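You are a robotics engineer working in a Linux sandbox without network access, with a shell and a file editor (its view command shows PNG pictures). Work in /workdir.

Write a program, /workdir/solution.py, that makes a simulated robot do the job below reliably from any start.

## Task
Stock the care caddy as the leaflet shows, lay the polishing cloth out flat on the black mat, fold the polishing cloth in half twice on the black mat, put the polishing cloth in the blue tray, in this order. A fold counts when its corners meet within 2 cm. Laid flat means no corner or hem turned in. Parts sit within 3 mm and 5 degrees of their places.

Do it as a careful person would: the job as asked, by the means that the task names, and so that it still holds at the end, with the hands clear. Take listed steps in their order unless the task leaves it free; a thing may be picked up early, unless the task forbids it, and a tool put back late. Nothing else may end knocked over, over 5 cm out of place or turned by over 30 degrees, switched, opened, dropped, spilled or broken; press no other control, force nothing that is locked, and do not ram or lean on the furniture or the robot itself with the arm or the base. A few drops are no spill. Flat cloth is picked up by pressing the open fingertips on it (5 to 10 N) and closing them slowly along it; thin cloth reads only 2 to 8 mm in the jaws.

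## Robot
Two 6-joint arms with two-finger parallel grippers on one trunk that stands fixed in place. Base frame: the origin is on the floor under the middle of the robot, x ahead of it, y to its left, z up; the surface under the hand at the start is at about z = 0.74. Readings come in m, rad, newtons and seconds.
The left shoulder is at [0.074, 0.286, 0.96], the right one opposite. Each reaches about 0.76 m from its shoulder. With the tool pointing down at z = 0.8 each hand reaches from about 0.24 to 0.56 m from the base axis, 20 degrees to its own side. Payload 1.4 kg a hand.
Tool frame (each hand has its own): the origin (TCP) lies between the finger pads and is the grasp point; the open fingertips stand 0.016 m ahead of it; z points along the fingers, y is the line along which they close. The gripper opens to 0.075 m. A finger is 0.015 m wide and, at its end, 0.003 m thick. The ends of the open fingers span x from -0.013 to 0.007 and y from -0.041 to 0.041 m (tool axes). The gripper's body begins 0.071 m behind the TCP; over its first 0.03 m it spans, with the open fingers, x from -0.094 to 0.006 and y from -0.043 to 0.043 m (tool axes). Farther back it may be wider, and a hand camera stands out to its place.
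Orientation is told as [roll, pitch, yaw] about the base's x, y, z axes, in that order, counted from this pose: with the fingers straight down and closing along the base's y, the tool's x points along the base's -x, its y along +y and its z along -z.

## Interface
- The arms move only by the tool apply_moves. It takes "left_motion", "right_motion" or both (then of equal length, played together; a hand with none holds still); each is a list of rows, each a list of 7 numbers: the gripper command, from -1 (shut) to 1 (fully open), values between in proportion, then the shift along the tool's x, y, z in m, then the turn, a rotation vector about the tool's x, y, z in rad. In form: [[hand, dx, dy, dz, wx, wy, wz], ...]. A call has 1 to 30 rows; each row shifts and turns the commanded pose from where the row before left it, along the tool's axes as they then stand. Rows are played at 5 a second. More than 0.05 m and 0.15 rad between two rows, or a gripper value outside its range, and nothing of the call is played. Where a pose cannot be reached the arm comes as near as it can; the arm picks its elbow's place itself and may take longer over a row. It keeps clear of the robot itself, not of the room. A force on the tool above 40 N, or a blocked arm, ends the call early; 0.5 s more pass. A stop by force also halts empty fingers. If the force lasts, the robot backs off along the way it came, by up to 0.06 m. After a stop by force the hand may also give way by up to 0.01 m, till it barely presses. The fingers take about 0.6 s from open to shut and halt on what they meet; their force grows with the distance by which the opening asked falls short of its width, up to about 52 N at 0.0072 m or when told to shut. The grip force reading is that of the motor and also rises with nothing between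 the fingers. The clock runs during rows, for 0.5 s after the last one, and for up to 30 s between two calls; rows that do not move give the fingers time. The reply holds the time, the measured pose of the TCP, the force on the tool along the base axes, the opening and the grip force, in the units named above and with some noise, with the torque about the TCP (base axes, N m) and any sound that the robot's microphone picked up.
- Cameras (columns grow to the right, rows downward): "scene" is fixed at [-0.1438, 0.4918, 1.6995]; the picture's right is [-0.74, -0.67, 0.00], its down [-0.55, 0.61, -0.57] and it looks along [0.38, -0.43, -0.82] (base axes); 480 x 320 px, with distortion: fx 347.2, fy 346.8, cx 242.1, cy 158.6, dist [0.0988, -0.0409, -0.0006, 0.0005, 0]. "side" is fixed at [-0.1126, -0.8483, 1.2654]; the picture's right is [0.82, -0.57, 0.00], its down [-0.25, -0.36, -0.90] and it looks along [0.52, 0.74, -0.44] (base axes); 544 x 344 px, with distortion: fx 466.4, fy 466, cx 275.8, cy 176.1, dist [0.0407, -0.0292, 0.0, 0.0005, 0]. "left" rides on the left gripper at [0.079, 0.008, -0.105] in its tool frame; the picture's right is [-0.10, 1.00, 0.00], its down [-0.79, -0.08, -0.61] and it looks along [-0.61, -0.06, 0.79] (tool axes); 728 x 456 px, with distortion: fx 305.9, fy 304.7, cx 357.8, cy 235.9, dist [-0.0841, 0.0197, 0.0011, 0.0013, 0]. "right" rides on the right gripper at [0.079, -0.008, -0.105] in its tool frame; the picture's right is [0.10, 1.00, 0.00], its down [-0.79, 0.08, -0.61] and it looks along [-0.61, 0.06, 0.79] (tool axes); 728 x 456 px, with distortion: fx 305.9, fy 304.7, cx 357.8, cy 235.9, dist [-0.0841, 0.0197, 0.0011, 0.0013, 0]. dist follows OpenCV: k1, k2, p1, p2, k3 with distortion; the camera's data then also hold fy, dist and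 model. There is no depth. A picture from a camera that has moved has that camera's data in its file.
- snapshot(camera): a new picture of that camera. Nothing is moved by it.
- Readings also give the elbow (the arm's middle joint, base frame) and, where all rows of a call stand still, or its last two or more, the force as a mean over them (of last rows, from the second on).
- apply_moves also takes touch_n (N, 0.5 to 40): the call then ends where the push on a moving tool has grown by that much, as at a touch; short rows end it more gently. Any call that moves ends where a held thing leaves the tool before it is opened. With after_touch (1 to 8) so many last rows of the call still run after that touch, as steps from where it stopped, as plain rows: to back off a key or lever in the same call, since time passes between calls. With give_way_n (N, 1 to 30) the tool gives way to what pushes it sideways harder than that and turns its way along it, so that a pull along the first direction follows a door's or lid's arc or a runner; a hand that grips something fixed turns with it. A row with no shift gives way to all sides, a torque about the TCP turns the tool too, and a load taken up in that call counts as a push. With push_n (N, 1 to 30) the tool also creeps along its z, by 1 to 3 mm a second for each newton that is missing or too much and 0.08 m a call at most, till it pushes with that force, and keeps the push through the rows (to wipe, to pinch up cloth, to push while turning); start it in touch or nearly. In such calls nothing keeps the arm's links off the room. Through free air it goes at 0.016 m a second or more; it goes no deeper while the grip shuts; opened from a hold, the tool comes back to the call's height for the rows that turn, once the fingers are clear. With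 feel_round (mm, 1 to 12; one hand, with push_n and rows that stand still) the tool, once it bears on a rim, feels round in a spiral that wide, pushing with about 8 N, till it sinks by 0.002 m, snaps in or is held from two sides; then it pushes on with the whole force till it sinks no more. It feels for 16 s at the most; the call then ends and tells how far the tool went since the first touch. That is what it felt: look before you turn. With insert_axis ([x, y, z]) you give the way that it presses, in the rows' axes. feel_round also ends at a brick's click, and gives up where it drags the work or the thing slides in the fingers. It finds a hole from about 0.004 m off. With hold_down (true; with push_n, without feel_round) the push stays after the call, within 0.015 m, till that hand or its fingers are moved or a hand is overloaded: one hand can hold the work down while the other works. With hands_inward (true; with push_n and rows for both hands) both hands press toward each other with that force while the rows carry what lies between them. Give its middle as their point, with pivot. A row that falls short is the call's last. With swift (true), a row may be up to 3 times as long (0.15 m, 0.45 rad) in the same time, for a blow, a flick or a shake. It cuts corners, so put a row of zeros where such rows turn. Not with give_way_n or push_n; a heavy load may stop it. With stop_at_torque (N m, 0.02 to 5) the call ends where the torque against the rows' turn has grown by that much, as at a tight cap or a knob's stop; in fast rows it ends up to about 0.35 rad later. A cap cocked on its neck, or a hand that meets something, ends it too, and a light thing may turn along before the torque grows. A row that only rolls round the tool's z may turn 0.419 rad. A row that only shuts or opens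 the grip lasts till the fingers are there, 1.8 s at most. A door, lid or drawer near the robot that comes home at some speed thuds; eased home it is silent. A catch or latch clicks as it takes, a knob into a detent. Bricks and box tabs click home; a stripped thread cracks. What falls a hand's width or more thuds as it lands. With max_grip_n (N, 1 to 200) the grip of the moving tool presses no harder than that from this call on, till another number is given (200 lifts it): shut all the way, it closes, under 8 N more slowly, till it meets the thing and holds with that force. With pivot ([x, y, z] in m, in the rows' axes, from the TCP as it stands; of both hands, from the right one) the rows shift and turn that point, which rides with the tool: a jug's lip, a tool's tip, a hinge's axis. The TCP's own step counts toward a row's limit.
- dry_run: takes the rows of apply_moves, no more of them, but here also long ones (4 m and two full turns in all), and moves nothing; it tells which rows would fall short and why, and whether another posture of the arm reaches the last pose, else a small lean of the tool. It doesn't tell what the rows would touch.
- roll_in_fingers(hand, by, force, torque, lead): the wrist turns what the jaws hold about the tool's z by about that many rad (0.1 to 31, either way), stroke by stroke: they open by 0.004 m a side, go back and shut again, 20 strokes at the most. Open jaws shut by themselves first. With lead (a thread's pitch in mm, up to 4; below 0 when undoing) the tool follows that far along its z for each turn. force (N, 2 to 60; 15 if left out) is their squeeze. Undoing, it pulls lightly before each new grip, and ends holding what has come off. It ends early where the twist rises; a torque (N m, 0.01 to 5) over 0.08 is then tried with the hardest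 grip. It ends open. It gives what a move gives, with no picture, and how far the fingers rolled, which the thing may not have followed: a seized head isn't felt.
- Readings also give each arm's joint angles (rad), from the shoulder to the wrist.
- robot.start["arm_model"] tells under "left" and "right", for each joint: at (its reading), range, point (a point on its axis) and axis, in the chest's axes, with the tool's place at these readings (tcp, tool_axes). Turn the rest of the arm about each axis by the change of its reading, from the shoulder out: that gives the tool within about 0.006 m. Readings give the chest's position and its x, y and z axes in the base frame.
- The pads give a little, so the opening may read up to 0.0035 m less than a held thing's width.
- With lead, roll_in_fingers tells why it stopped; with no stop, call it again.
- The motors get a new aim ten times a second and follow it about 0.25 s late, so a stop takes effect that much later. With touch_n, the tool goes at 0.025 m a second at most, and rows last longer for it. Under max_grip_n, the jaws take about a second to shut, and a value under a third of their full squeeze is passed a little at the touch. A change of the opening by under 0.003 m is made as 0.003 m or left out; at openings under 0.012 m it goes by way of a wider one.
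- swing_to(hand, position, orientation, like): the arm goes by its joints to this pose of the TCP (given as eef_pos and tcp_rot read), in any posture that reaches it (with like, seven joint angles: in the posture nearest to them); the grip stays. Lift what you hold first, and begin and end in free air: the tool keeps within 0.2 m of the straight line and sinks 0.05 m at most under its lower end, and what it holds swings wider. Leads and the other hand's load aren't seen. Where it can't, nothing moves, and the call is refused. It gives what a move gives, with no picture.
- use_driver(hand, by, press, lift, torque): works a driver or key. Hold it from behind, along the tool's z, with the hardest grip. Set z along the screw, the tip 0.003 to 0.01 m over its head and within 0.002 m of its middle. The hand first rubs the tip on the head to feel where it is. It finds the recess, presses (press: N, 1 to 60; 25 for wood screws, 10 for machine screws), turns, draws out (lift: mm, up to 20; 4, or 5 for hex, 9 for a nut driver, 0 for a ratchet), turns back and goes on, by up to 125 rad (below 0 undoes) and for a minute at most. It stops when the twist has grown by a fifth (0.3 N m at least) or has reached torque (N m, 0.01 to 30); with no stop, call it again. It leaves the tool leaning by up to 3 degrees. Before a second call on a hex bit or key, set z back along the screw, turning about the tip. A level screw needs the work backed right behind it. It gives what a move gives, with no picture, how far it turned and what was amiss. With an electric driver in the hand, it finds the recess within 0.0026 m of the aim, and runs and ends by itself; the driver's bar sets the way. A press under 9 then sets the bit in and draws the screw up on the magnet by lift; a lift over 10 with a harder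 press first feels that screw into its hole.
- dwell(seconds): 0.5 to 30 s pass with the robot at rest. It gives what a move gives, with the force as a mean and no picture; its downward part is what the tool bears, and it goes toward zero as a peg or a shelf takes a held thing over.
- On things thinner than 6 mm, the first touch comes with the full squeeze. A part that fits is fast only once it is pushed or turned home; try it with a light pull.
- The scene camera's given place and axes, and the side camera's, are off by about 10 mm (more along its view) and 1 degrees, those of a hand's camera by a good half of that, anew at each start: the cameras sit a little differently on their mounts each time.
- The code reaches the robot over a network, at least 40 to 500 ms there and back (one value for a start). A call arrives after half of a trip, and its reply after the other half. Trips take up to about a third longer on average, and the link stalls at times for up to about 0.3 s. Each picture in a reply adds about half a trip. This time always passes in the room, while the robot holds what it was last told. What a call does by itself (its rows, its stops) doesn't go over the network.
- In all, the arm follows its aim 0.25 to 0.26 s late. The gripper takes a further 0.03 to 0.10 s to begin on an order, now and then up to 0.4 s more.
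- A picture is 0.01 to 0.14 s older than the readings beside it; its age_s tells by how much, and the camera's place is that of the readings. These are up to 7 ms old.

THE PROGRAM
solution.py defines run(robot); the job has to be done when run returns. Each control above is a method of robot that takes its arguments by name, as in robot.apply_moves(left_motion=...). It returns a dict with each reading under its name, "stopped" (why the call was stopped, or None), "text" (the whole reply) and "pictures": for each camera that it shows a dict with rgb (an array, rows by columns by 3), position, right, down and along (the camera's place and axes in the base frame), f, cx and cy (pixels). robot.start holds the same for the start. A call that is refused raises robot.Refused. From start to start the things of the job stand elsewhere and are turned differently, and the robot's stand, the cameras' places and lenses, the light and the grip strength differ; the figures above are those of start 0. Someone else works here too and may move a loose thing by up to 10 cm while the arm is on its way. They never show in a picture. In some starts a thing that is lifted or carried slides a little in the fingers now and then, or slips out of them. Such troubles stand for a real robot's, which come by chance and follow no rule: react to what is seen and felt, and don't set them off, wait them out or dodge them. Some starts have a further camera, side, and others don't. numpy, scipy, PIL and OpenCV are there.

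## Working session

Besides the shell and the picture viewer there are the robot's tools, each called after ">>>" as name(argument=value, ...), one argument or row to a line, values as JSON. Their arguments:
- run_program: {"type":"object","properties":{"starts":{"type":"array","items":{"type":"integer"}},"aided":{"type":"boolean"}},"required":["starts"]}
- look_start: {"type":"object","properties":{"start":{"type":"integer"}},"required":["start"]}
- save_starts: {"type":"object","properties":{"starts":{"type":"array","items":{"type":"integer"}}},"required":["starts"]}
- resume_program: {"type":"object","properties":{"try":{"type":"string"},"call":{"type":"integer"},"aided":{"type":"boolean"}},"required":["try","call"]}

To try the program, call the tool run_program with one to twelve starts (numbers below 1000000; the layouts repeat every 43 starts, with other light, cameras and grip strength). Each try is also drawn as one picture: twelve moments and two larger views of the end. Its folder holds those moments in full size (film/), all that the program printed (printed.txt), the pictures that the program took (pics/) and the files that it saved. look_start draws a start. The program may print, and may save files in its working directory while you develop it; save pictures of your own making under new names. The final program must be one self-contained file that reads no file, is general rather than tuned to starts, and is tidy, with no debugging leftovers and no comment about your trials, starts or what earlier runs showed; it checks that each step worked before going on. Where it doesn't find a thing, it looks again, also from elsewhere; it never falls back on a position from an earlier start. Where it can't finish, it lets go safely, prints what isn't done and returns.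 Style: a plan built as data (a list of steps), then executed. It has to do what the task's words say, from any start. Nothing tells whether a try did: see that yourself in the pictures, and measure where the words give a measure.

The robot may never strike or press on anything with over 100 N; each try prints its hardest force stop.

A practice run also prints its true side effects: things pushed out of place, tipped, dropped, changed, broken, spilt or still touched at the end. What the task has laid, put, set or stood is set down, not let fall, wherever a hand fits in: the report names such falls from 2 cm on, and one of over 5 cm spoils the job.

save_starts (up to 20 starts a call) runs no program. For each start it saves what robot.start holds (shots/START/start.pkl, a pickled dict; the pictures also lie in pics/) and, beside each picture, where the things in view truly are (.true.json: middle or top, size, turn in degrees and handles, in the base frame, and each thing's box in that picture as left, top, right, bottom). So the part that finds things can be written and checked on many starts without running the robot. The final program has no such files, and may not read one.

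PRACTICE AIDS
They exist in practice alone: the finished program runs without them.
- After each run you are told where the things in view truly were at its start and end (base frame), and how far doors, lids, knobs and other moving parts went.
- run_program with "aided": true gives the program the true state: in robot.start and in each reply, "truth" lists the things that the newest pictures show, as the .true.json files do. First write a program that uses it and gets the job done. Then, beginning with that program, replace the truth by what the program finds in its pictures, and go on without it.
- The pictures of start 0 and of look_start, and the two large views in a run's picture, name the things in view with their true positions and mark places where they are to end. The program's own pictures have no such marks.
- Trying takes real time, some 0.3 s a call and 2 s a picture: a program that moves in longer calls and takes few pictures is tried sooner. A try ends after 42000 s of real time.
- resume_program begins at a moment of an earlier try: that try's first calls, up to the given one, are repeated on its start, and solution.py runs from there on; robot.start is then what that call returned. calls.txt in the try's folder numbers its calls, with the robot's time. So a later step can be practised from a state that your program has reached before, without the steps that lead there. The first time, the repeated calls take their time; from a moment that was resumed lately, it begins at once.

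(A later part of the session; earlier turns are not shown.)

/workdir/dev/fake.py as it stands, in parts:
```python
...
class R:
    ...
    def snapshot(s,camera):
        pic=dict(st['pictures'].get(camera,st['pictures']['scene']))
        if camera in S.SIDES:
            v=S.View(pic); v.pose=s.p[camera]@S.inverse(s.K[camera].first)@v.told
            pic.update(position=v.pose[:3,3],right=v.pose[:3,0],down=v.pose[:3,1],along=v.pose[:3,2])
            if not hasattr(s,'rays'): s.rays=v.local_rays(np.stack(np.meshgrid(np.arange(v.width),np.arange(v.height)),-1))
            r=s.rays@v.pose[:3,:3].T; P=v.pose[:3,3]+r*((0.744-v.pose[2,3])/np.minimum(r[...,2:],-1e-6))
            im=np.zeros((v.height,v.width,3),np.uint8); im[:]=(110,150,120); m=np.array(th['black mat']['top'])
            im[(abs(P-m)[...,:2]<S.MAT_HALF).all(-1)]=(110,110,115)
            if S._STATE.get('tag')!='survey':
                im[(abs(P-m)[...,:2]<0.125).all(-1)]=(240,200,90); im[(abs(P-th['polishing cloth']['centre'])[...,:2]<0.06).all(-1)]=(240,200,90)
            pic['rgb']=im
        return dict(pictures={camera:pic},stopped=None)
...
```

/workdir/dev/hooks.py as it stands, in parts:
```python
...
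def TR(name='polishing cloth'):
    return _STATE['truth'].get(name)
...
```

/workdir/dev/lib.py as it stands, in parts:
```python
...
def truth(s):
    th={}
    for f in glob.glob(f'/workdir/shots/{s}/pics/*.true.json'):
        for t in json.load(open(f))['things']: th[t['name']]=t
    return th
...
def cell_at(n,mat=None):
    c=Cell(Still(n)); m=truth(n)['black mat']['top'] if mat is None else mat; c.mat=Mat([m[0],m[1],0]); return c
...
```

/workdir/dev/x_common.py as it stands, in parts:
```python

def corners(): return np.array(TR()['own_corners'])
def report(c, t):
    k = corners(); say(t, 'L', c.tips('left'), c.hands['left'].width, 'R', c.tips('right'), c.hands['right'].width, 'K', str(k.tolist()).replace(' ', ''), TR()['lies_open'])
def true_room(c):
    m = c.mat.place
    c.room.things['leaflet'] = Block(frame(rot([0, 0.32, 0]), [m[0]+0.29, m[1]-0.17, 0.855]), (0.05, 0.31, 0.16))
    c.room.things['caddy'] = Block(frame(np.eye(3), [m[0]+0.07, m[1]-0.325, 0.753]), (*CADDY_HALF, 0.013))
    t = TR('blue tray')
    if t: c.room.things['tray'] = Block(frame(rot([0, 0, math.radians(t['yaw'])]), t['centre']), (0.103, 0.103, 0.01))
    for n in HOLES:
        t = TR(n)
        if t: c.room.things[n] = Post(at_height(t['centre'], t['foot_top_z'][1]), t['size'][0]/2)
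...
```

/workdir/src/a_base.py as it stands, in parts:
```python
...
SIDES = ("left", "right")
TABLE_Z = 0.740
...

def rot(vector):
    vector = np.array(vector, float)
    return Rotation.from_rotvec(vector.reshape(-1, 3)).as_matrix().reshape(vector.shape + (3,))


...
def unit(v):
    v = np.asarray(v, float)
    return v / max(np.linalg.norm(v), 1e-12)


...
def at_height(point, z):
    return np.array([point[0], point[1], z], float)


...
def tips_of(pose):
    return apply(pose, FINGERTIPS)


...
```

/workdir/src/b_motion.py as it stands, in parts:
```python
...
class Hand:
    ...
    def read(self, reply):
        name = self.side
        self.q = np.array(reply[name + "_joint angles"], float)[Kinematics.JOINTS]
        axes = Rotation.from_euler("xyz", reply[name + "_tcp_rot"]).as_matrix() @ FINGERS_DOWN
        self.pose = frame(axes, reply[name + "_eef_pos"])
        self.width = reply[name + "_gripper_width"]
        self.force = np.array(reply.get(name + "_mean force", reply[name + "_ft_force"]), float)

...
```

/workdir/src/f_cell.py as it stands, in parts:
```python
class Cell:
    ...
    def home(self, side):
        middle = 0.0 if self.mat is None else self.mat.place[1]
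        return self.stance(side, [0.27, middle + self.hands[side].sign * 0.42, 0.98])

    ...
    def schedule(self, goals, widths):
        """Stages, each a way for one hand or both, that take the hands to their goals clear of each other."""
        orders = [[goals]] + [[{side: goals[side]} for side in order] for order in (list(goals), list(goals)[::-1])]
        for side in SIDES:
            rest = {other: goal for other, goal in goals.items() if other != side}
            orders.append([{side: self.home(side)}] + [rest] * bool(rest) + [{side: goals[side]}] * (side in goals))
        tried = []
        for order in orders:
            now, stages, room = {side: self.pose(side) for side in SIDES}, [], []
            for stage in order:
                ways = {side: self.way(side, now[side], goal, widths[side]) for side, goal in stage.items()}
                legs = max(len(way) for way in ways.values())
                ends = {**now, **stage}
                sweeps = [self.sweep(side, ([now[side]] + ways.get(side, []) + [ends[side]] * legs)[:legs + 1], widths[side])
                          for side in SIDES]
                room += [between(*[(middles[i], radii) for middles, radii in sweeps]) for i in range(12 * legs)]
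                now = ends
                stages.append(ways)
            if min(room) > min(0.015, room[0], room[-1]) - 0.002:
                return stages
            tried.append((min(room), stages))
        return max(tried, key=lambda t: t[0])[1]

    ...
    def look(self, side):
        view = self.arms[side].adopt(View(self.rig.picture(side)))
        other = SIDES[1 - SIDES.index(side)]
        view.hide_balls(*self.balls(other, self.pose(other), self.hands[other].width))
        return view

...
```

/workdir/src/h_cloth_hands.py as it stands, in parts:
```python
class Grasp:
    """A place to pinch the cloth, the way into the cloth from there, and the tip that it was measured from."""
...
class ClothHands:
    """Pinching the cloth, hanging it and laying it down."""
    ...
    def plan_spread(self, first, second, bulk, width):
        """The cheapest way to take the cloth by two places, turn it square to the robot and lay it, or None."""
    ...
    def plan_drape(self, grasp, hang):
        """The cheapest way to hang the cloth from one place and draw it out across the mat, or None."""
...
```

```bash
cd /workdir && python3 - <<'E'
s=open('src/f_cell.py').read()
s=s.replace("""            rest = {other: goal for other, goal in goals.items() if other != side}
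            orders.append([{side: self.home(side)}] + [rest] * bool(rest) + [{side: goals[side]}] * (side in goals))
""","""            orders.append([{side: self.home(side)}] + [{s: goals[s]} for s in (other_side(side), side) if s in goals])
""")
s=s.replace("SIDES[1 - SIDES.index(side)]","other_side(side)")
open('src/f_cell.py','w').write(s)
s=open('src/h_cloth_hands.py').read()
s=s.replace("SIDES[1 - SIDES.index(side)]","other_side(side)")
open('src/h_cloth_hands.py','w').write(s)
s=open('src/a_base.py').read()
s=s.replace("def rot(vector):",'''def other_side(side):
    return SIDES[1 - SIDES.index(side)]


def rot(vector):''')
open('src/a_base.py','w').write(s)
E
cat > dev/t_plan.py <<'E'
from lib import *
import time
src=open('dev/x_common.py').read(); exec(src[src.index('def true_room'):src.index('def spy')])
for n in (0,2,9,10,13,31,39):
    th=truth(n); TR=lambda k: th.get(k); c=cell_at(n); true_room(c); h=ClothHands(c); m=h.middle; print('==',n,m)
    t=time.time(); k=np.array(th['polishing cloth']['own_corners'])[1]; inw=unit((np.array(th['polishing cloth']['centre'])-k)*[1,1,0])
    p=h.plan_drape(Grasp(at_height(k+.026*inw,TABLE_Z),inw),.38); print('drape',p and (round(p[0],2),p[1],p[4],tips_of(p[3][4])-m,tips_of(p[3][-1])-m),round(time.time()-t,2))
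    cx=np.clip(.37,m[0]-.045,m[0]+.045)-m[0]
    C=[m+[cx+x,y,0] for x,y in ((.125,.125),(-.125,.125),(-.125,-.125),(.125,-.125))]; mid=np.mean(C,0); G=[Grasp(p+.026*unit(mid-p),unit(mid-p)) for p in C]
    for i,j in ((0,1),(1,2),(2,3),(3,0),(0,2),(1,3)):
        t=time.time(); p=h.plan_spread(G[i],G[j],mid,.19 if (i-j)%2 else .3); print(i,j,p and (round(p[0],2),p[3],[np.degrees(t[2:]).round() for t in p[2].values()]),round(time.time()-t,2))
E
./py dev/t_plan.py; dev/mk.sh dev/hooks.py dev/x_common.py dev/x_cloth4.py && time ./py dev/fake.py 0 2500 | cut -c1-170
```

```text
== 0 [0.353 0.03  0.744]
drape (np.float64(0.5), 'left', array([ 0.342 ,  0.9397, -0.    ]), array([0.1575, 0.3035, 0.388 ]), array([-0.0115, -0.1607,  0.008 ])) 0.49
0 1 (np.float64(1.08), 1, [array([-135.,  -90.]), array([-30., -90.])]) 0.65
1 2 (np.float64(0.42), -1, [array([-15.,   0.]), array([45.,  0.])]) 0.5
2 3 (np.float64(1.13), 1, [array([15., 90.]), array([135.,  90.])]) 0.66
3 0 (np.float64(0.35), 1, [array([45.,  0.]), array([-30.,   0.])]) 0.49
0 2 (np.float64(0.36), 1, [array([90., 45.]), array([90., 45.])]) 0.48
1 3 (np.float64(0.43), 1, [array([-90., -45.]), array([ 90., -45.])]) 0.41
== 2 [0.353 0.13  0.744]
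drape (np.float64(0.37), 'left', array([ 0.342 ,  0.9397, -0.    ]), array([0.1575, 0.3035, 0.388 ]), array([-0.0115, -0.1607,  0.008 ])) 0.47
0 1 (np.float64(1.91), -1, [array([-30.,  90.]), array([150.,  90.])]) 0.43
1 2 (np.float64(0.4), -1, [array([-15.,   0.]), array([45.,  0.])]) 0.48
2 3 (np.float64(1.25), -1, [array([-45., -90.]), array([ 15., -90.])]) 0.74
3 0 (np.float64(0.37), 1, [array([30.,  0.]), array([135.,   0.])]) 0.45
0 2 (np.float64(0.35), 1, [array([90., 45.]), array([90., 45.])]) 0.5
1 3 (np.float64(0.45), 1, [array([-90., -45.]), array([ 90., -45.])]) 0.42
== 9 [ 0.403 -0.12   0.744]
drape (np.float64(0.86), 'left', array([ 0.6428,  0.766 , -0.    ]), array([0.2046, 0.2474, 0.388 ]), array([-0.1129, -0.131 ,  0.016 ])) 0.48
0 1 (np.float64(1.25), -1, [array([-15.,  90.]), array([45., 90.])]) 0.71
1 2 (np.float64(0.4), -1, [array([-45.,   0.]), array([15.,  0.])]) 0.48
2 3 (np.float64(4.9), 1, [array([-150.,  -90.]), array([ 15., -90.])]) 0.46
3 0 (np.float64(0.37), 1, [array([-135.,    0.]), array([-30.,   0.])]) 0.47
0 2 (np.float64(0.45), 1, [array([-90.,  45.]), array([90., 45.])]) 0.38
1 3 (np.float64(0.35), 1, [array([-90., -45.]), array([-90., -45.])]) 0.48
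== 10 [ 0.453 -0.12   0.744]
drape (np.float64(1.2), 'left', array([ 0.6428,  0.766 , -0.    ]), array([0.1576, 0.2474, 0.388 ]), array([-0.1599, -0.131 ,  0.016 ])) 0.5
0 1 (np.float64(1.46), -1, [array([ 0., 90.]), array([45., 90.])]) 0.79
1 2 (np.float64(0.28), -1, [array([-45.,   0.]), array([15.,  0.])]) 0.47
2 3 None 0.47
3 0 (np.float64(0.54), 1, [array([-150.,    0.]), array([-45.,   0.])]) 0.48
0 2 (np.float64(0.73), 1, [array([-105.,   45.]), array([90., 45.])]) 0.47
1 3 (np.float64(0.34), 1, [array([-90., -45.]), array([-90., -45.])]) 0.46
== 13 [ 0.503 -0.02   0.744]
drape (np.float64(1.56), 'left', array([ 0.6428,  0.766 , -0.    ]), array([0.1576, 0.2474, 0.388 ]), array([-0.1599, -0.131 ,  0.008 ])) 0.49
0 1 (np.float64(1.49), -1, [array([ 0., 90.]), array([45., 90.])]) 0.6
1 2 (np.float64(0.3), -1, [array([-45.,   0.]), array([15.,  0.])]) 0.45
2 3 None 0.5
3 0 (np.float64(1.08), 1, [array([-135.,    0.]), array([-30.,   0.])]) 0.48
0 2 (np.float64(0.57), 1, [array([-90.,  45.]), array([90., 45.])]) 0.45
1 3 (np.float64(0.45), 1, [array([-90., -45.]), array([ 90., -45.])]) 0.41
== 31 [0.503 0.08  0.744]
drape (np.float64(1.12), 'left', array([-0.342 , -0.9397, -0.    ]), array([-0.1605, -0.3035,  0.388 ]), array([0.0085, 0.1607, 0.008 ])) 0.46
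0 1 None 0.49
1 2 (np.float64(0.28), -1, [array([-15.,   0.]), array([45.,  0.])]) 0.47
2 3 (np.float64(1.63), -1, [array([-45., -90.]), array([-60., -90.])]) 0.73
3 0 (np.float64(1.43), 1, [array([-120.,    0.]), array([0., 0.])]) 0.48
0 2 (np.float64(0.45), -1, [array([90., 45.]), array([90., 45.])]) 0.46
1 3 (np.float64(0.84), 1, [array([-90., -45.]), array([105., -45.])]) 0.44
== 39 [ 0.353 -0.12   0.744]
drape (np.float64(0.72), 'right', array([ 0.342 ,  0.9397, -0.    ]), array([0.1575, 0.3035, 0.388 ]), array([-0.0115, -0.1607,  0.008 ])) 0.93
0 1 (np.float64(1.14), -1, [array([-15.,  90.]), array([45., 90.])]) 0.74
1 2 (np.float64(0.4), -1, [array([-45.,   0.]), array([15.,  0.])]) 0.47
2 3 (np.float64(4.9), 1, [array([-150.,  -90.]), array([ 15., -90.])]) 0.44
3 0 (np.float64(0.37), 1, [array([-135.,    0.]), array([-30.,   0.])]) 0.45
0 2 (np.float64(0.45), 1, [array([-90.,  45.]), array([90., 45.])]) 0.4
1 3 (np.float64(0.35), 1, [array([-90., -45.]), array([-90., -45.])]) 0.46
1482 solution.py
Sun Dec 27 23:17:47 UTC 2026
unreachable row left [ 0.35 -0.11  0.78]
unreachable row left [ 0.35 -0.11  0.78]
unreachable row left [ 0.34 -0.09  0.77]
unreachable row left [ 0.31 -0.06  0.77]
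24 0.797] 0.003 R [ 0.267 -0.386  0.98 ] 0.003 K [[0.502,0.348,0.741],[0.568,0.28,0.741],[0.49,0.31,0.763],[0.569,0.472,0.741]] 0.2
[24 t31.4 r3] let_go -> None L [ 0.349 -0.133  0.819] 0.045 R [ 0.267 -0.386  0.98 ] 0.003 K [[0.502,0.348,0.741],[0.568,0.28,0.741],[0.49,0.31,0.763],[0.569,0.472,0.741]
[27 t35.0 r3] OVER area 0.0621 L [0.267 0.158 0.989] 0.075 R [ 0.273 -0.085  0.99 ] 0.075 K [[0.502,0.348,0.741],[0.568,0.28,0.741],[0.49,0.31,0.763],[0.569,0.472,0.741]]
[27 t35.0 r3]    tip [ 0.228 -0.09 ] ang 96 blunt 119 [0.255 0.255] None 0.478 True
[27 t35.0 r3]    tip [ 0.475 -0.091] ang 90 blunt 98 [0.255 0.255] None 0.382 True
[27 t35.0 r3]    tip [0.474 0.156] ang 92 blunt 99 [0.255 0.255] None 0.155 True
[27 t35.0 r3]    tip [0.227 0.156] ang 94 blunt 103 [0.255 0.255] None 0.305 True
[27 t35.0 r3]    box 0.249 0.250 fill 0.997 [0.003 0.002 0.001 0.003]
[27 t35.0 r3] FLAT 0
[27 t35.0 r3] fold1 A [array([-15.,   0.]), array([135.,   0.])]
[33 t43.6 r3] pinch -> ['left', 'right'] L [0.454 0.141 0.799] 0.003 R [ 0.464 -0.075  0.801] 0.003 K [[0.502,0.348,0.741],[0.568,0.28,0.741],[0.49,0.31,0.763],[0.569,0.4
[34 t47.6 r3] folded L [0.241 0.14  0.744] 0.003 R [ 0.244 -0.076  0.745] 0.003 K [[0.502,0.348,0.741],[0.568,0.28,0.741],[0.49,0.31,0.763],[0.569,0.472,0.741]] 0.2
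[38 t50.2 r3] let_go -> None L [0.23  0.139 0.811] 0.045 R [ 0.25  -0.074  0.81 ] 0.045 K [[0.502,0.348,0.741],[0.568,0.28,0.741],[0.49,0.31,0.763],[0.569,0.472,0.741]] 0
[41 t54.4 r4] OVER area 0.0620 L [0.271 0.15  0.989] 0.075 R [ 0.272 -0.086  0.996] 0.075 K [[0.502,0.348,0.741],[0.568,0.28,0.741],[0.49,0.31,0.763],[0.569,0.472,0.741]]
[41 t54.4 r4]    box 0.250 0.251 fill 0.990 [0.003 0.002 0.003 0.003]
[41 t54.4 r4] fold2 left [ 0.001 -1.     0.   ] 0.04772204950474399
[46 t63.6 r4] pinch -> ['left'] L [0.355 0.148 0.798] 0.003 R [ 0.27  -0.386  0.978] 0.075 K [[0.502,0.348,0.741],[0.568,0.28,0.741],[0.49,0.31,0.763],[0.569,0.472,0.741]
[47 t67.2 r4] folded L [ 0.351 -0.088  0.749] 0.003 R [ 0.27  -0.386  0.978] 0.075 K [[0.502,0.348,0.741],[0.568,0.28,0.741],[0.49,0.31,0.763],[0.569,0.472,0.741]] 0.2
[50 t70.0 r4] let_go -> None L [ 0.304 -0.057  0.742] 0.045 R [ 0.27  -0.386  0.978] 0.075 K [[0.502,0.348,0.741],[0.568,0.28,0.741],[0.49,0.31,0.763],[0.569,0.472,0.741]
[53 t73.0 r4] OVER area 0.0621 L [0.271 0.156 0.989] 0.075 R [ 0.271 -0.084  0.989] 0.075 K [[0.502,0.348,0.741],[0.568,0.28,0.741],[0.49,0.31,0.763],[0.569,0.472,0.741]]

real	0m4.614s
user	0m4.493s
sys	0m0.320s
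```

```bash
cd /workdir && ls -la . src dev && wc -l src/*.py dev/*.py && cat src/a_base.py src/b_motion.py
```

```text
.:
total 124
drwxr-xr-x 11 agent agent  4096 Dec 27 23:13 .
drwxr-xr-x 22 root  root   4096 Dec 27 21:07 ..
drwxr-xr-x  2 agent agent  4096 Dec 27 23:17 __pycache__
drwxr-xr-x  2 agent agent  4096 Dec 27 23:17 dev
drwxr-xr-x  2 agent agent  4096 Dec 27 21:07 pics
-rwxr-xr-x  1 agent agent    79 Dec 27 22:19 py
drwxr-xr-x 40 agent agent  4096 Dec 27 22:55 runs
drwxr-xr-x 62 agent agent  4096 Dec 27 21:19 shots
-rw-r--r--  1 agent agent 74884 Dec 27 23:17 solution.py
drwxr-xr-x  2 agent agent  4096 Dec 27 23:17 src
drwxr-xr-x  2 agent agent  4096 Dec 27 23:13 src_old
drwxr-xr-x  3 agent agent  4096 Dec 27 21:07 start0
drwxr-xr-x  2 agent agent  4096 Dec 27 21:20 view

dev:
total 5712
drwxr-xr-x  2 agent agent    4096 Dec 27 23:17 .
drwxr-xr-x 11 agent agent    4096 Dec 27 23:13 ..
-rw-r--r--  1 agent agent     472 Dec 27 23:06 balls.npy
-rw-r--r--  1 agent agent  583476 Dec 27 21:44 cal.pkl
-rw-r--r--  1 agent agent    2817 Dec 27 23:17 fake.py
-rw-r--r--  1 agent agent    2090 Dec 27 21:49 hooks.py
-rw-r--r--  1 agent agent    3406 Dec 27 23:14 lib.py
-rwxr-xr-x  1 agent agent     119 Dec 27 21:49 mk.sh
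-rw-r--r--  1 agent agent 5127060 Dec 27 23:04 probe_data.pkl
-rw-r--r--  1 agent agent     708 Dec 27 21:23 reach.py
-rw-r--r--  1 agent agent     858 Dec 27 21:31 sheet.py
-rw-r--r--  1 agent agent     578 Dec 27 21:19 summ.py
-rw-r--r--  1 agent agent     644 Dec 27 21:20 summ2.py
-rw-r--r--  1 agent agent    1012 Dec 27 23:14 t.py
-rw-r--r--  1 agent agent    3666 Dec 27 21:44 t_cal.py
-rw-r--r--  1 agent agent    1503 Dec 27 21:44 t_cal2.py
-rw-r--r--  1 agent agent    1004 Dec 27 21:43 t_mount.py
-rw-r--r--  1 agent agent    1027 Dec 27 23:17 t_plan.py
-rw-r--r--  1 agent agent    1537 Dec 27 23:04 t_probe.py
-rw-r--r--  1 agent agent    2090 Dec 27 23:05 t_probe2.py
-rw-r--r--  1 agent agent     740 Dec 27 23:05 t_probe3.py
-rw-r--r--  1 agent agent    1164 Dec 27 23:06 t_probe4.py
-rw-r--r--  1 agent agent    1047 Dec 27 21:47 t_sur.py
-rw-r--r--  1 agent agent    1791 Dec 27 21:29 x_calib.py
-rw-r--r--  1 agent agent    2050 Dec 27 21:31 x_cloth1.py
-rw-r--r--  1 agent agent    6217 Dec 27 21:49 x_cloth2.py
-rw-r--r--  1 agent agent    8227 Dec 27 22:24 x_cloth3.py
-rw-r--r--  1 agent agent    6419 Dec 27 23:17 x_cloth4.py
-rw-r--r--  1 agent agent    1229 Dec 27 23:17 x_common.py
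-rw-r--r--  1 agent agent    3647 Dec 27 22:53 x_probe.py
-rw-r--r--  1 agent agent    1022 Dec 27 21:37 x_t.py

src:
total 92
drwxr-xr-x  2 agent agent  4096 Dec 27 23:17 .
drwxr-xr-x 11 agent agent  4096 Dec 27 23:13 ..
-rw-r--r--  1 agent agent  5443 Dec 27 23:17 a_base.py
-rw-r--r--  1 agent agent  7563 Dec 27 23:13 b_motion.py
-rw-r--r--  1 agent agent  9987 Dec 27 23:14 c_view.py
-rw-r--r--  1 agent agent  6357 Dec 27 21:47 d_landmarks.py
-rw-r--r--  1 agent agent  5196 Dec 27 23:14 e_calibration.py
-rw-r--r--  1 agent agent  3140 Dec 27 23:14 e_room.py
-rw-r--r--  1 agent agent  8288 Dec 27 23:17 f_cell.py
-rw-r--r--  1 agent agent  4560 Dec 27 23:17 g_cloth_sight.py
-rw-r--r--  1 agent agent 14612 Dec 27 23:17 h_cloth_hands.py
   154 src/a_base.py
   158 src/b_motion.py
   196 src/c_view.py
   143 src/d_landmarks.py
   107 src/e_calibration.py
    74 src/e_room.py
   162 src/f_cell.py
    85 src/g_cloth_sight.py
   250 src/h_cloth_hands.py
    38 dev/fake.py
    37 dev/hooks.py
    58 dev/lib.py
    16 dev/reach.py
    12 dev/sheet.py
    10 dev/summ.py
    10 dev/summ2.py
    16 dev/t.py
    64 dev/t_cal.py
    26 dev/t_cal2.py
    20 dev/t_mount.py
    11 dev/t_plan.py
    29 dev/t_probe.py
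    28 dev/t_probe2.py
    12 dev/t_probe3.py
    17 dev/t_probe4.py
    16 dev/t_sur.py
    27 dev/x_calib.py
    30 dev/x_cloth1.py
   101 dev/x_cloth2.py
   135 dev/x_cloth3.py
    93 dev/x_cloth4.py
    23 dev/x_common.py
    58 dev/x_probe.py
    20 dev/x_t.py
  2236 total
import math

import cv2
import numpy as np
from scipy import ndimage, optimize
from scipy.spatial.transform import Rotation

SIDES = ("left", "right")
TABLE_Z = 0.740
MAT_Z = 0.744
OPEN_WIDTH = 0.075
FINGERTIPS = np.array([0.002, 0.0, 0.016])
FINGERS_DOWN = np.diag([-1.0, 1.0, -1.0])
UP = np.array([0.0, 0.0, 1.0])


def other_side(side):
    return SIDES[1 - SIDES.index(side)]


def rot(vector):
    vector = np.array(vector, float)
    return Rotation.from_rotvec(vector.reshape(-1, 3)).as_matrix().reshape(vector.shape + (3,))


def rotvec(matrix):
    return Rotation.from_matrix(matrix).as_rotvec()


def unit(v):
    v = np.asarray(v, float)
    return v / max(np.linalg.norm(v), 1e-12)


def wrap(angle, period=2 * math.pi):
    return (angle + period / 2) % period - period / 2


def heading(vector):
    vector = np.asarray(vector, float)
    return np.arctan2(vector[..., 1], vector[..., 0])


def level(angle):
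    return np.stack([np.cos(angle), np.sin(angle), np.zeros_like(angle)], -1)


def at_height(point, z):
    return np.array([point[0], point[1], z], float)


def apart(a, b):
    """Level distance between two points."""
    return math.hypot(a[0] - b[0], a[1] - b[1])


def frame(axes, origin):
    pose = np.zeros(np.broadcast_shapes(np.shape(axes)[:-2], np.shape(origin)[:-1]) + (4, 4))
    pose[..., :3, :3], pose[..., :3, 3], pose[..., 3, 3] = axes, origin, 1.0
    return pose


def inverse(pose):
    return frame(pose[:3, :3].T, -pose[:3, :3].T @ pose[:3, 3])


def apply(pose, points):
    """Points given in a pose's own axes, in the axes that the pose (or each of several) is given in."""
    points = np.asarray(points, float)
    origin = pose[..., :3, 3] if points.ndim == 1 or pose.ndim == 2 else pose[..., None, :3, 3]
    return points @ np.swapaxes(pose[..., :3, :3], -1, -2) + origin


def nudge(six):
    return frame(rot(six[3:]), six[:3])


def shifted(pose, by):
    return frame(pose[..., :3, :3], pose[..., :3, 3] + by)


def raised(pose, by):
    return shifted(pose, by * UP)


def tool_axes(yaw, lean=0.0):
    """Fingers down, turned by yaw, their tips leaning ahead by lean."""
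    return rot(np.multiply.outer(yaw, UP)) @ rot(np.multiply.outer(lean, [0, -1, 0])) @ FINGERS_DOWN


def tips_of(pose):
    return apply(pose, FINGERTIPS)


def with_tips_at(point, axes):
    return frame(axes, point - axes @ FINGERTIPS)


def blend(a, b, share):
    turn = rot(share * rotvec(a[:3, :3].T @ b[:3, :3]))
    return frame(a[:3, :3] @ turn, a[:3, 3] + share * (b[:3, 3] - a[:3, 3]))


class Kinematics:
    """One arm's joints (yaw, three pitches, yaw, roll), from the robot's own description of it."""

    JOINTS = [0, 1, 3, 4, 5, 6]

    def __init__(self, start, side):
        model = start["arm_model"][side]
        chest = np.array(start["chest position"], float)
        self.range = np.array(model["range"])[self.JOINTS]
        self.range[2, 0] = 0.5
        self.points = np.array(model["point"])[self.JOINTS] + chest
        self.axes = np.array([unit(a) for a in np.array(model["axis"])[self.JOINTS]])
        self.tool = frame(Rotation.from_matrix(np.array(model["tool_axes"]).T).as_matrix(), model["tcp"] + chest)
        self.first = self.tool
        self.tool, self.points, self.axes = self.chain(-np.array(model["at"])[self.JOINTS])
        self.base = self.points[0]
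        self.wrist = apply(inverse(self.tool), [self.points[3, 0], self.base[1], self.points[4, 2]])

    def chain(self, q):
        """Tool pose, and each joint's point and axis, at joint angles q."""
        turns = rot(self.axes * np.asarray(q)[..., None])
        turn, shift, points, axes = np.broadcast_to(np.eye(3), turns[..., 0, :, :].shape), 0.0, [], []
        for i in range(6):
            points.append(turn @ self.points[i] + shift)
            axes.append(turn @ self.axes[i])
            turn = turn @ turns[..., i, :, :]
            shift = points[i] - turn @ self.points[i]
        return frame(turn, shift) @ self.tool, np.stack(points, -2), np.stack(axes, -2)

    def forward(self, q):
        return self.chain(q)[0]

    def solve(self, pose):
        """Joint angles that give this pose (or each of several), whatever their ranges."""
        shoulder, elbow, pitch, turn = (self.points[1:5] - self.base)[:, [0, 2]]
        wrist = apply(pose, self.wrist) - self.base
        yaw, sign = heading(wrist), self.axes[4, 0]
        rest = rot(np.multiply.outer(-yaw, UP)) @ pose[..., :3, :3] @ self.tool[:3, :3].T
        tilt = np.arctan2(sign * rest[..., 0, 1], sign * rest[..., 2, 1])
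        roll = np.arctan2(sign * rest[..., 1, 0], -sign * rest[..., 1, 2])
        upper, fore, link = elbow[1] - shoulder[1], np.linalg.norm(pitch - elbow), turn[1] - pitch[1]
        out = np.hypot(wrist[..., 0], wrist[..., 1]) - shoulder[0] - link * np.sin(tilt)
        up = wrist[..., 2] - shoulder[1] - link * np.cos(tilt)
        fold = np.arccos(np.clip((out ** 2 + up ** 2 - upper ** 2 - fore ** 2) / (2 * upper * fore), -1, 1))
        first = np.arctan2(out, up) - np.arctan2(fore * np.sin(fold), upper + fore * np.cos(fold))
        second = fold - math.atan2(*(pitch - elbow))
        return np.stack([yaw * self.axes[0, 2], first, second, wrap(tilt - first - second),
                         np.arccos(np.clip(rest[..., 1, 1], -1, 1)), roll], -1)

    def allows(self, q, margin=0.0):
        return np.all((q > self.range[:, 0] + margin) & (q < self.range[:, 1] - margin), axis=-1)


class Trouble(Exception):
    """A step that cannot be finished."""


class Hand:
    """What one hand was last told, and what it last read."""

    FRICTION = np.array([0.0035, 0.010, 0.011, 0.007, 0.005, 0.006])

    def __init__(self, start, side):
        self.side = side
        self.sign = 1.0 if side == "left" else -1.0
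        self.arm = Kinematics(start, side)
        self.read(start)
        self.goal = self.arm.first.copy()
        self.aim = self.arm.first.copy()
        self.lead = np.zeros(6)
        self.grip = 1.0

    def read(self, reply):
        name = self.side
        self.q = np.array(reply[name + "_joint angles"], float)[Kinematics.JOINTS]
        axes = Rotation.from_euler("xyz", reply[name + "_tcp_rot"]).as_matrix() @ FINGERS_DOWN
        self.pose = frame(axes, reply[name + "_eef_pos"])
        self.width = reply[name + "_gripper_width"]
        self.force = np.array(reply.get(name + "_mean force", reply[name + "_ft_force"]), float)

    def commands(self, path):
        """For each (pose, grip): the pose to command, led by as much as the joints trail, and that lead."""
        q, lead, result = self.arm.solve(self.goal), self.lead, []
        for pose, _ in path:
            new = self.arm.solve(pose)
            lead = np.clip(lead + 12 * (new - q), -self.FRICTION, self.FRICTION)
            q = new
            result.append((self.arm.forward(q + lead) @ inverse(self.arm.forward(q)) @ pose, lead))
        return result


def grip_for(width):
    return float(np.clip(2 * width / OPEN_WIDTH - 1, -1, 1))


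def gap(a, b):
    """Distance and angle between two poses."""
    return np.linalg.norm(a[:3, 3] - b[:3, 3]), np.linalg.norm(rotvec(a[:3, :3].T @ b[:3, :3]))


class Rig:
    """Turns poses in the robot's readings into rows, and keeps track of the commanded poses."""

    def __init__(self, robot):
        self.robot = robot
        self.hands = {side: Hand(robot.start, side) for side in SIDES}
        self.reply = robot.start

    def take(self, reply):
        self.reply = reply
        for hand in self.hands.values():
            hand.read(reply)
        return reply

    def play(self, paths, **options):
        """Plays lists of (pose, grip), one row each. Returns why it stopped early, or None."""
        count = max(len(path) for path in paths.values())
        for first in range(0, count, 30):
            motions, parts = {}, {}
            for side, path in paths.items():
                hand = self.hands[side]
                part = (path + path[-1:] * count)[first:min(first + 30, count)]
                parts[side] = [(*row, *command) for row, command in zip(part, hand.commands(part))]
                rows, last = [], hand.aim
                for _, grip, aim, _ in parts[side]:
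                    step = inverse(last) @ aim
                    rows.append([float(v) for v in (grip, *step[:3, 3], *rotvec(step[:3, :3]))])
                    last = aim
                motions[side + "_motion"] = rows
            reply = self.take(self.robot.apply_moves(**motions, **options))
            astray = [self.follow(self.hands[side], part, reply["stopped"], options) for side, part in parts.items()]
            if reply["stopped"] or any(astray):
                return reply["stopped"] or "a hand fell short of its path"
        return None

    def follow(self, hand, part, stopped, options):
        """Works out where a call left the commanded pose; true if the hand did not keep to its path."""
        before = (hand.goal, hand.grip, hand.aim, hand.lead)
        hand.goal, hand.grip, hand.aim, hand.lead = part[-1]
        distance, angle = gap(hand.goal, hand.pose)
        short = any(key.startswith(hand.side) and "out of reach" in key for key in self.reply)
        astray = short or angle > 0.1 or (distance > 0.03 and "push_n" not in options)
        if stopped or astray:
            stops = [(blend(a[0], b[0], s), b[1], blend(a[2], b[2], s), b[3])
                     for a, b in zip([before] + part, part) for s in np.linspace(0, 1, 11)]
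            hand.goal, hand.grip, hand.aim, hand.lead = min(stops, key=lambda s: np.dot(gap(s[0], hand.pose), (1, 0.1)))
            distance, angle = gap(hand.goal, hand.pose)
            if short or distance > 0.02 or angle > 0.06:
                hand.goal, hand.aim = hand.pose.copy(), hand.pose.copy()
        if "push_n" in options:
            off = hand.pose[:3, 3] - hand.goal[:3, 3]
            along = hand.goal[:3, 2]
            off = off if "feel_round" in options else along * (along @ off)
            hand.goal, hand.aim = shifted(hand.goal, off), shifted(hand.aim, off + 0.002 * along)
        return astray and not stopped

    def route(self, goals, grips=None, speed=0.2, by_joints=False):
        """Rows that take the hands together through their lists of poses."""
        goals = {side: goal if isinstance(goal, list) else [goal] for side, goal in goals.items()}
        paths = {side: [] for side in goals}
        last = {side: self.hands[side].goal for side in goals}
        for leg in range(max(len(goal) for goal in goals.values())):
            ends = {side: goal[min(leg, len(goal) - 1)] for side, goal in goals.items()}
            curves = {side: self.curve(self.hands[side], last[side], end, by_joints) for side, end in ends.items()}
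            rows = 1
            for curve in curves.values():
                poses = [curve(s) for s in np.linspace(0, 1, 7)]
                distance, angle = 6 * np.max([gap(a, b) for a, b in zip(poses, poses[1:])], axis=0)
                rows = max(rows, math.ceil(distance / min(0.035, speed / 5) - 1e-6), math.ceil(angle / 0.11))
            for side, curve in curves.items():
                grip = (grips or {}).get(side, self.hands[side].grip)
                paths[side] += [(curve((i + 1) / rows), grip) for i in range(rows)]
            last = ends
        return paths

    @staticmethod
    def curve(hand, a, b, by_joints):
        """The way from pose a to b: straight where the arm can do that, else by its joints."""
        qa, qb = hand.arm.solve(a), hand.arm.solve(b)
        if by_joints or not hand.arm.allows(hand.arm.solve(blend(a, b, 0.5))):
            return lambda s: hand.arm.forward(qa + s * (qb - qa))
        return lambda s: blend(a, b, s)

    def go(self, goals, grips=None, speed=0.2, rest=0, by_joints=False, **options):
        paths = self.route(goals, grips, speed, by_joints)
        stopped = self.play({side: path + path[-1:] * rest for side, path in paths.items()}, **options)
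        if not stopped and not options:
            for side in goals:
                hand = self.hands[side]
                if hand.pose[2, 3] > MAT_Z + 0.1:
                    hand.aim = shifted(hand.aim, 0.3 * (hand.pose[:3, 3] - hand.goal[:3, 3]))
        return stopped

    def trim(self, sides, within=0.0015, tries=3):
        """Works the hands onto their goals against the joints' friction."""
        for _ in range(tries):
            paths = {}
            for side in sides:
                hand = self.hands[side]
                if np.linalg.norm(hand.goal[:3, 3] - hand.pose[:3, 3]) > within:
                    goal = hand.goal
                    hand.aim = shifted(hand.aim, hand.pose[:3, 3] - goal[:3, 3])
                    hand.goal = frame(goal[:3, :3], hand.pose[:3, 3])
                    paths[side] = [(goal, hand.grip)]
            if not paths or self.play(paths):
                return

    def picture(self, camera):
        return self.robot.snapshot(camera=camera)["pictures"][camera]
```

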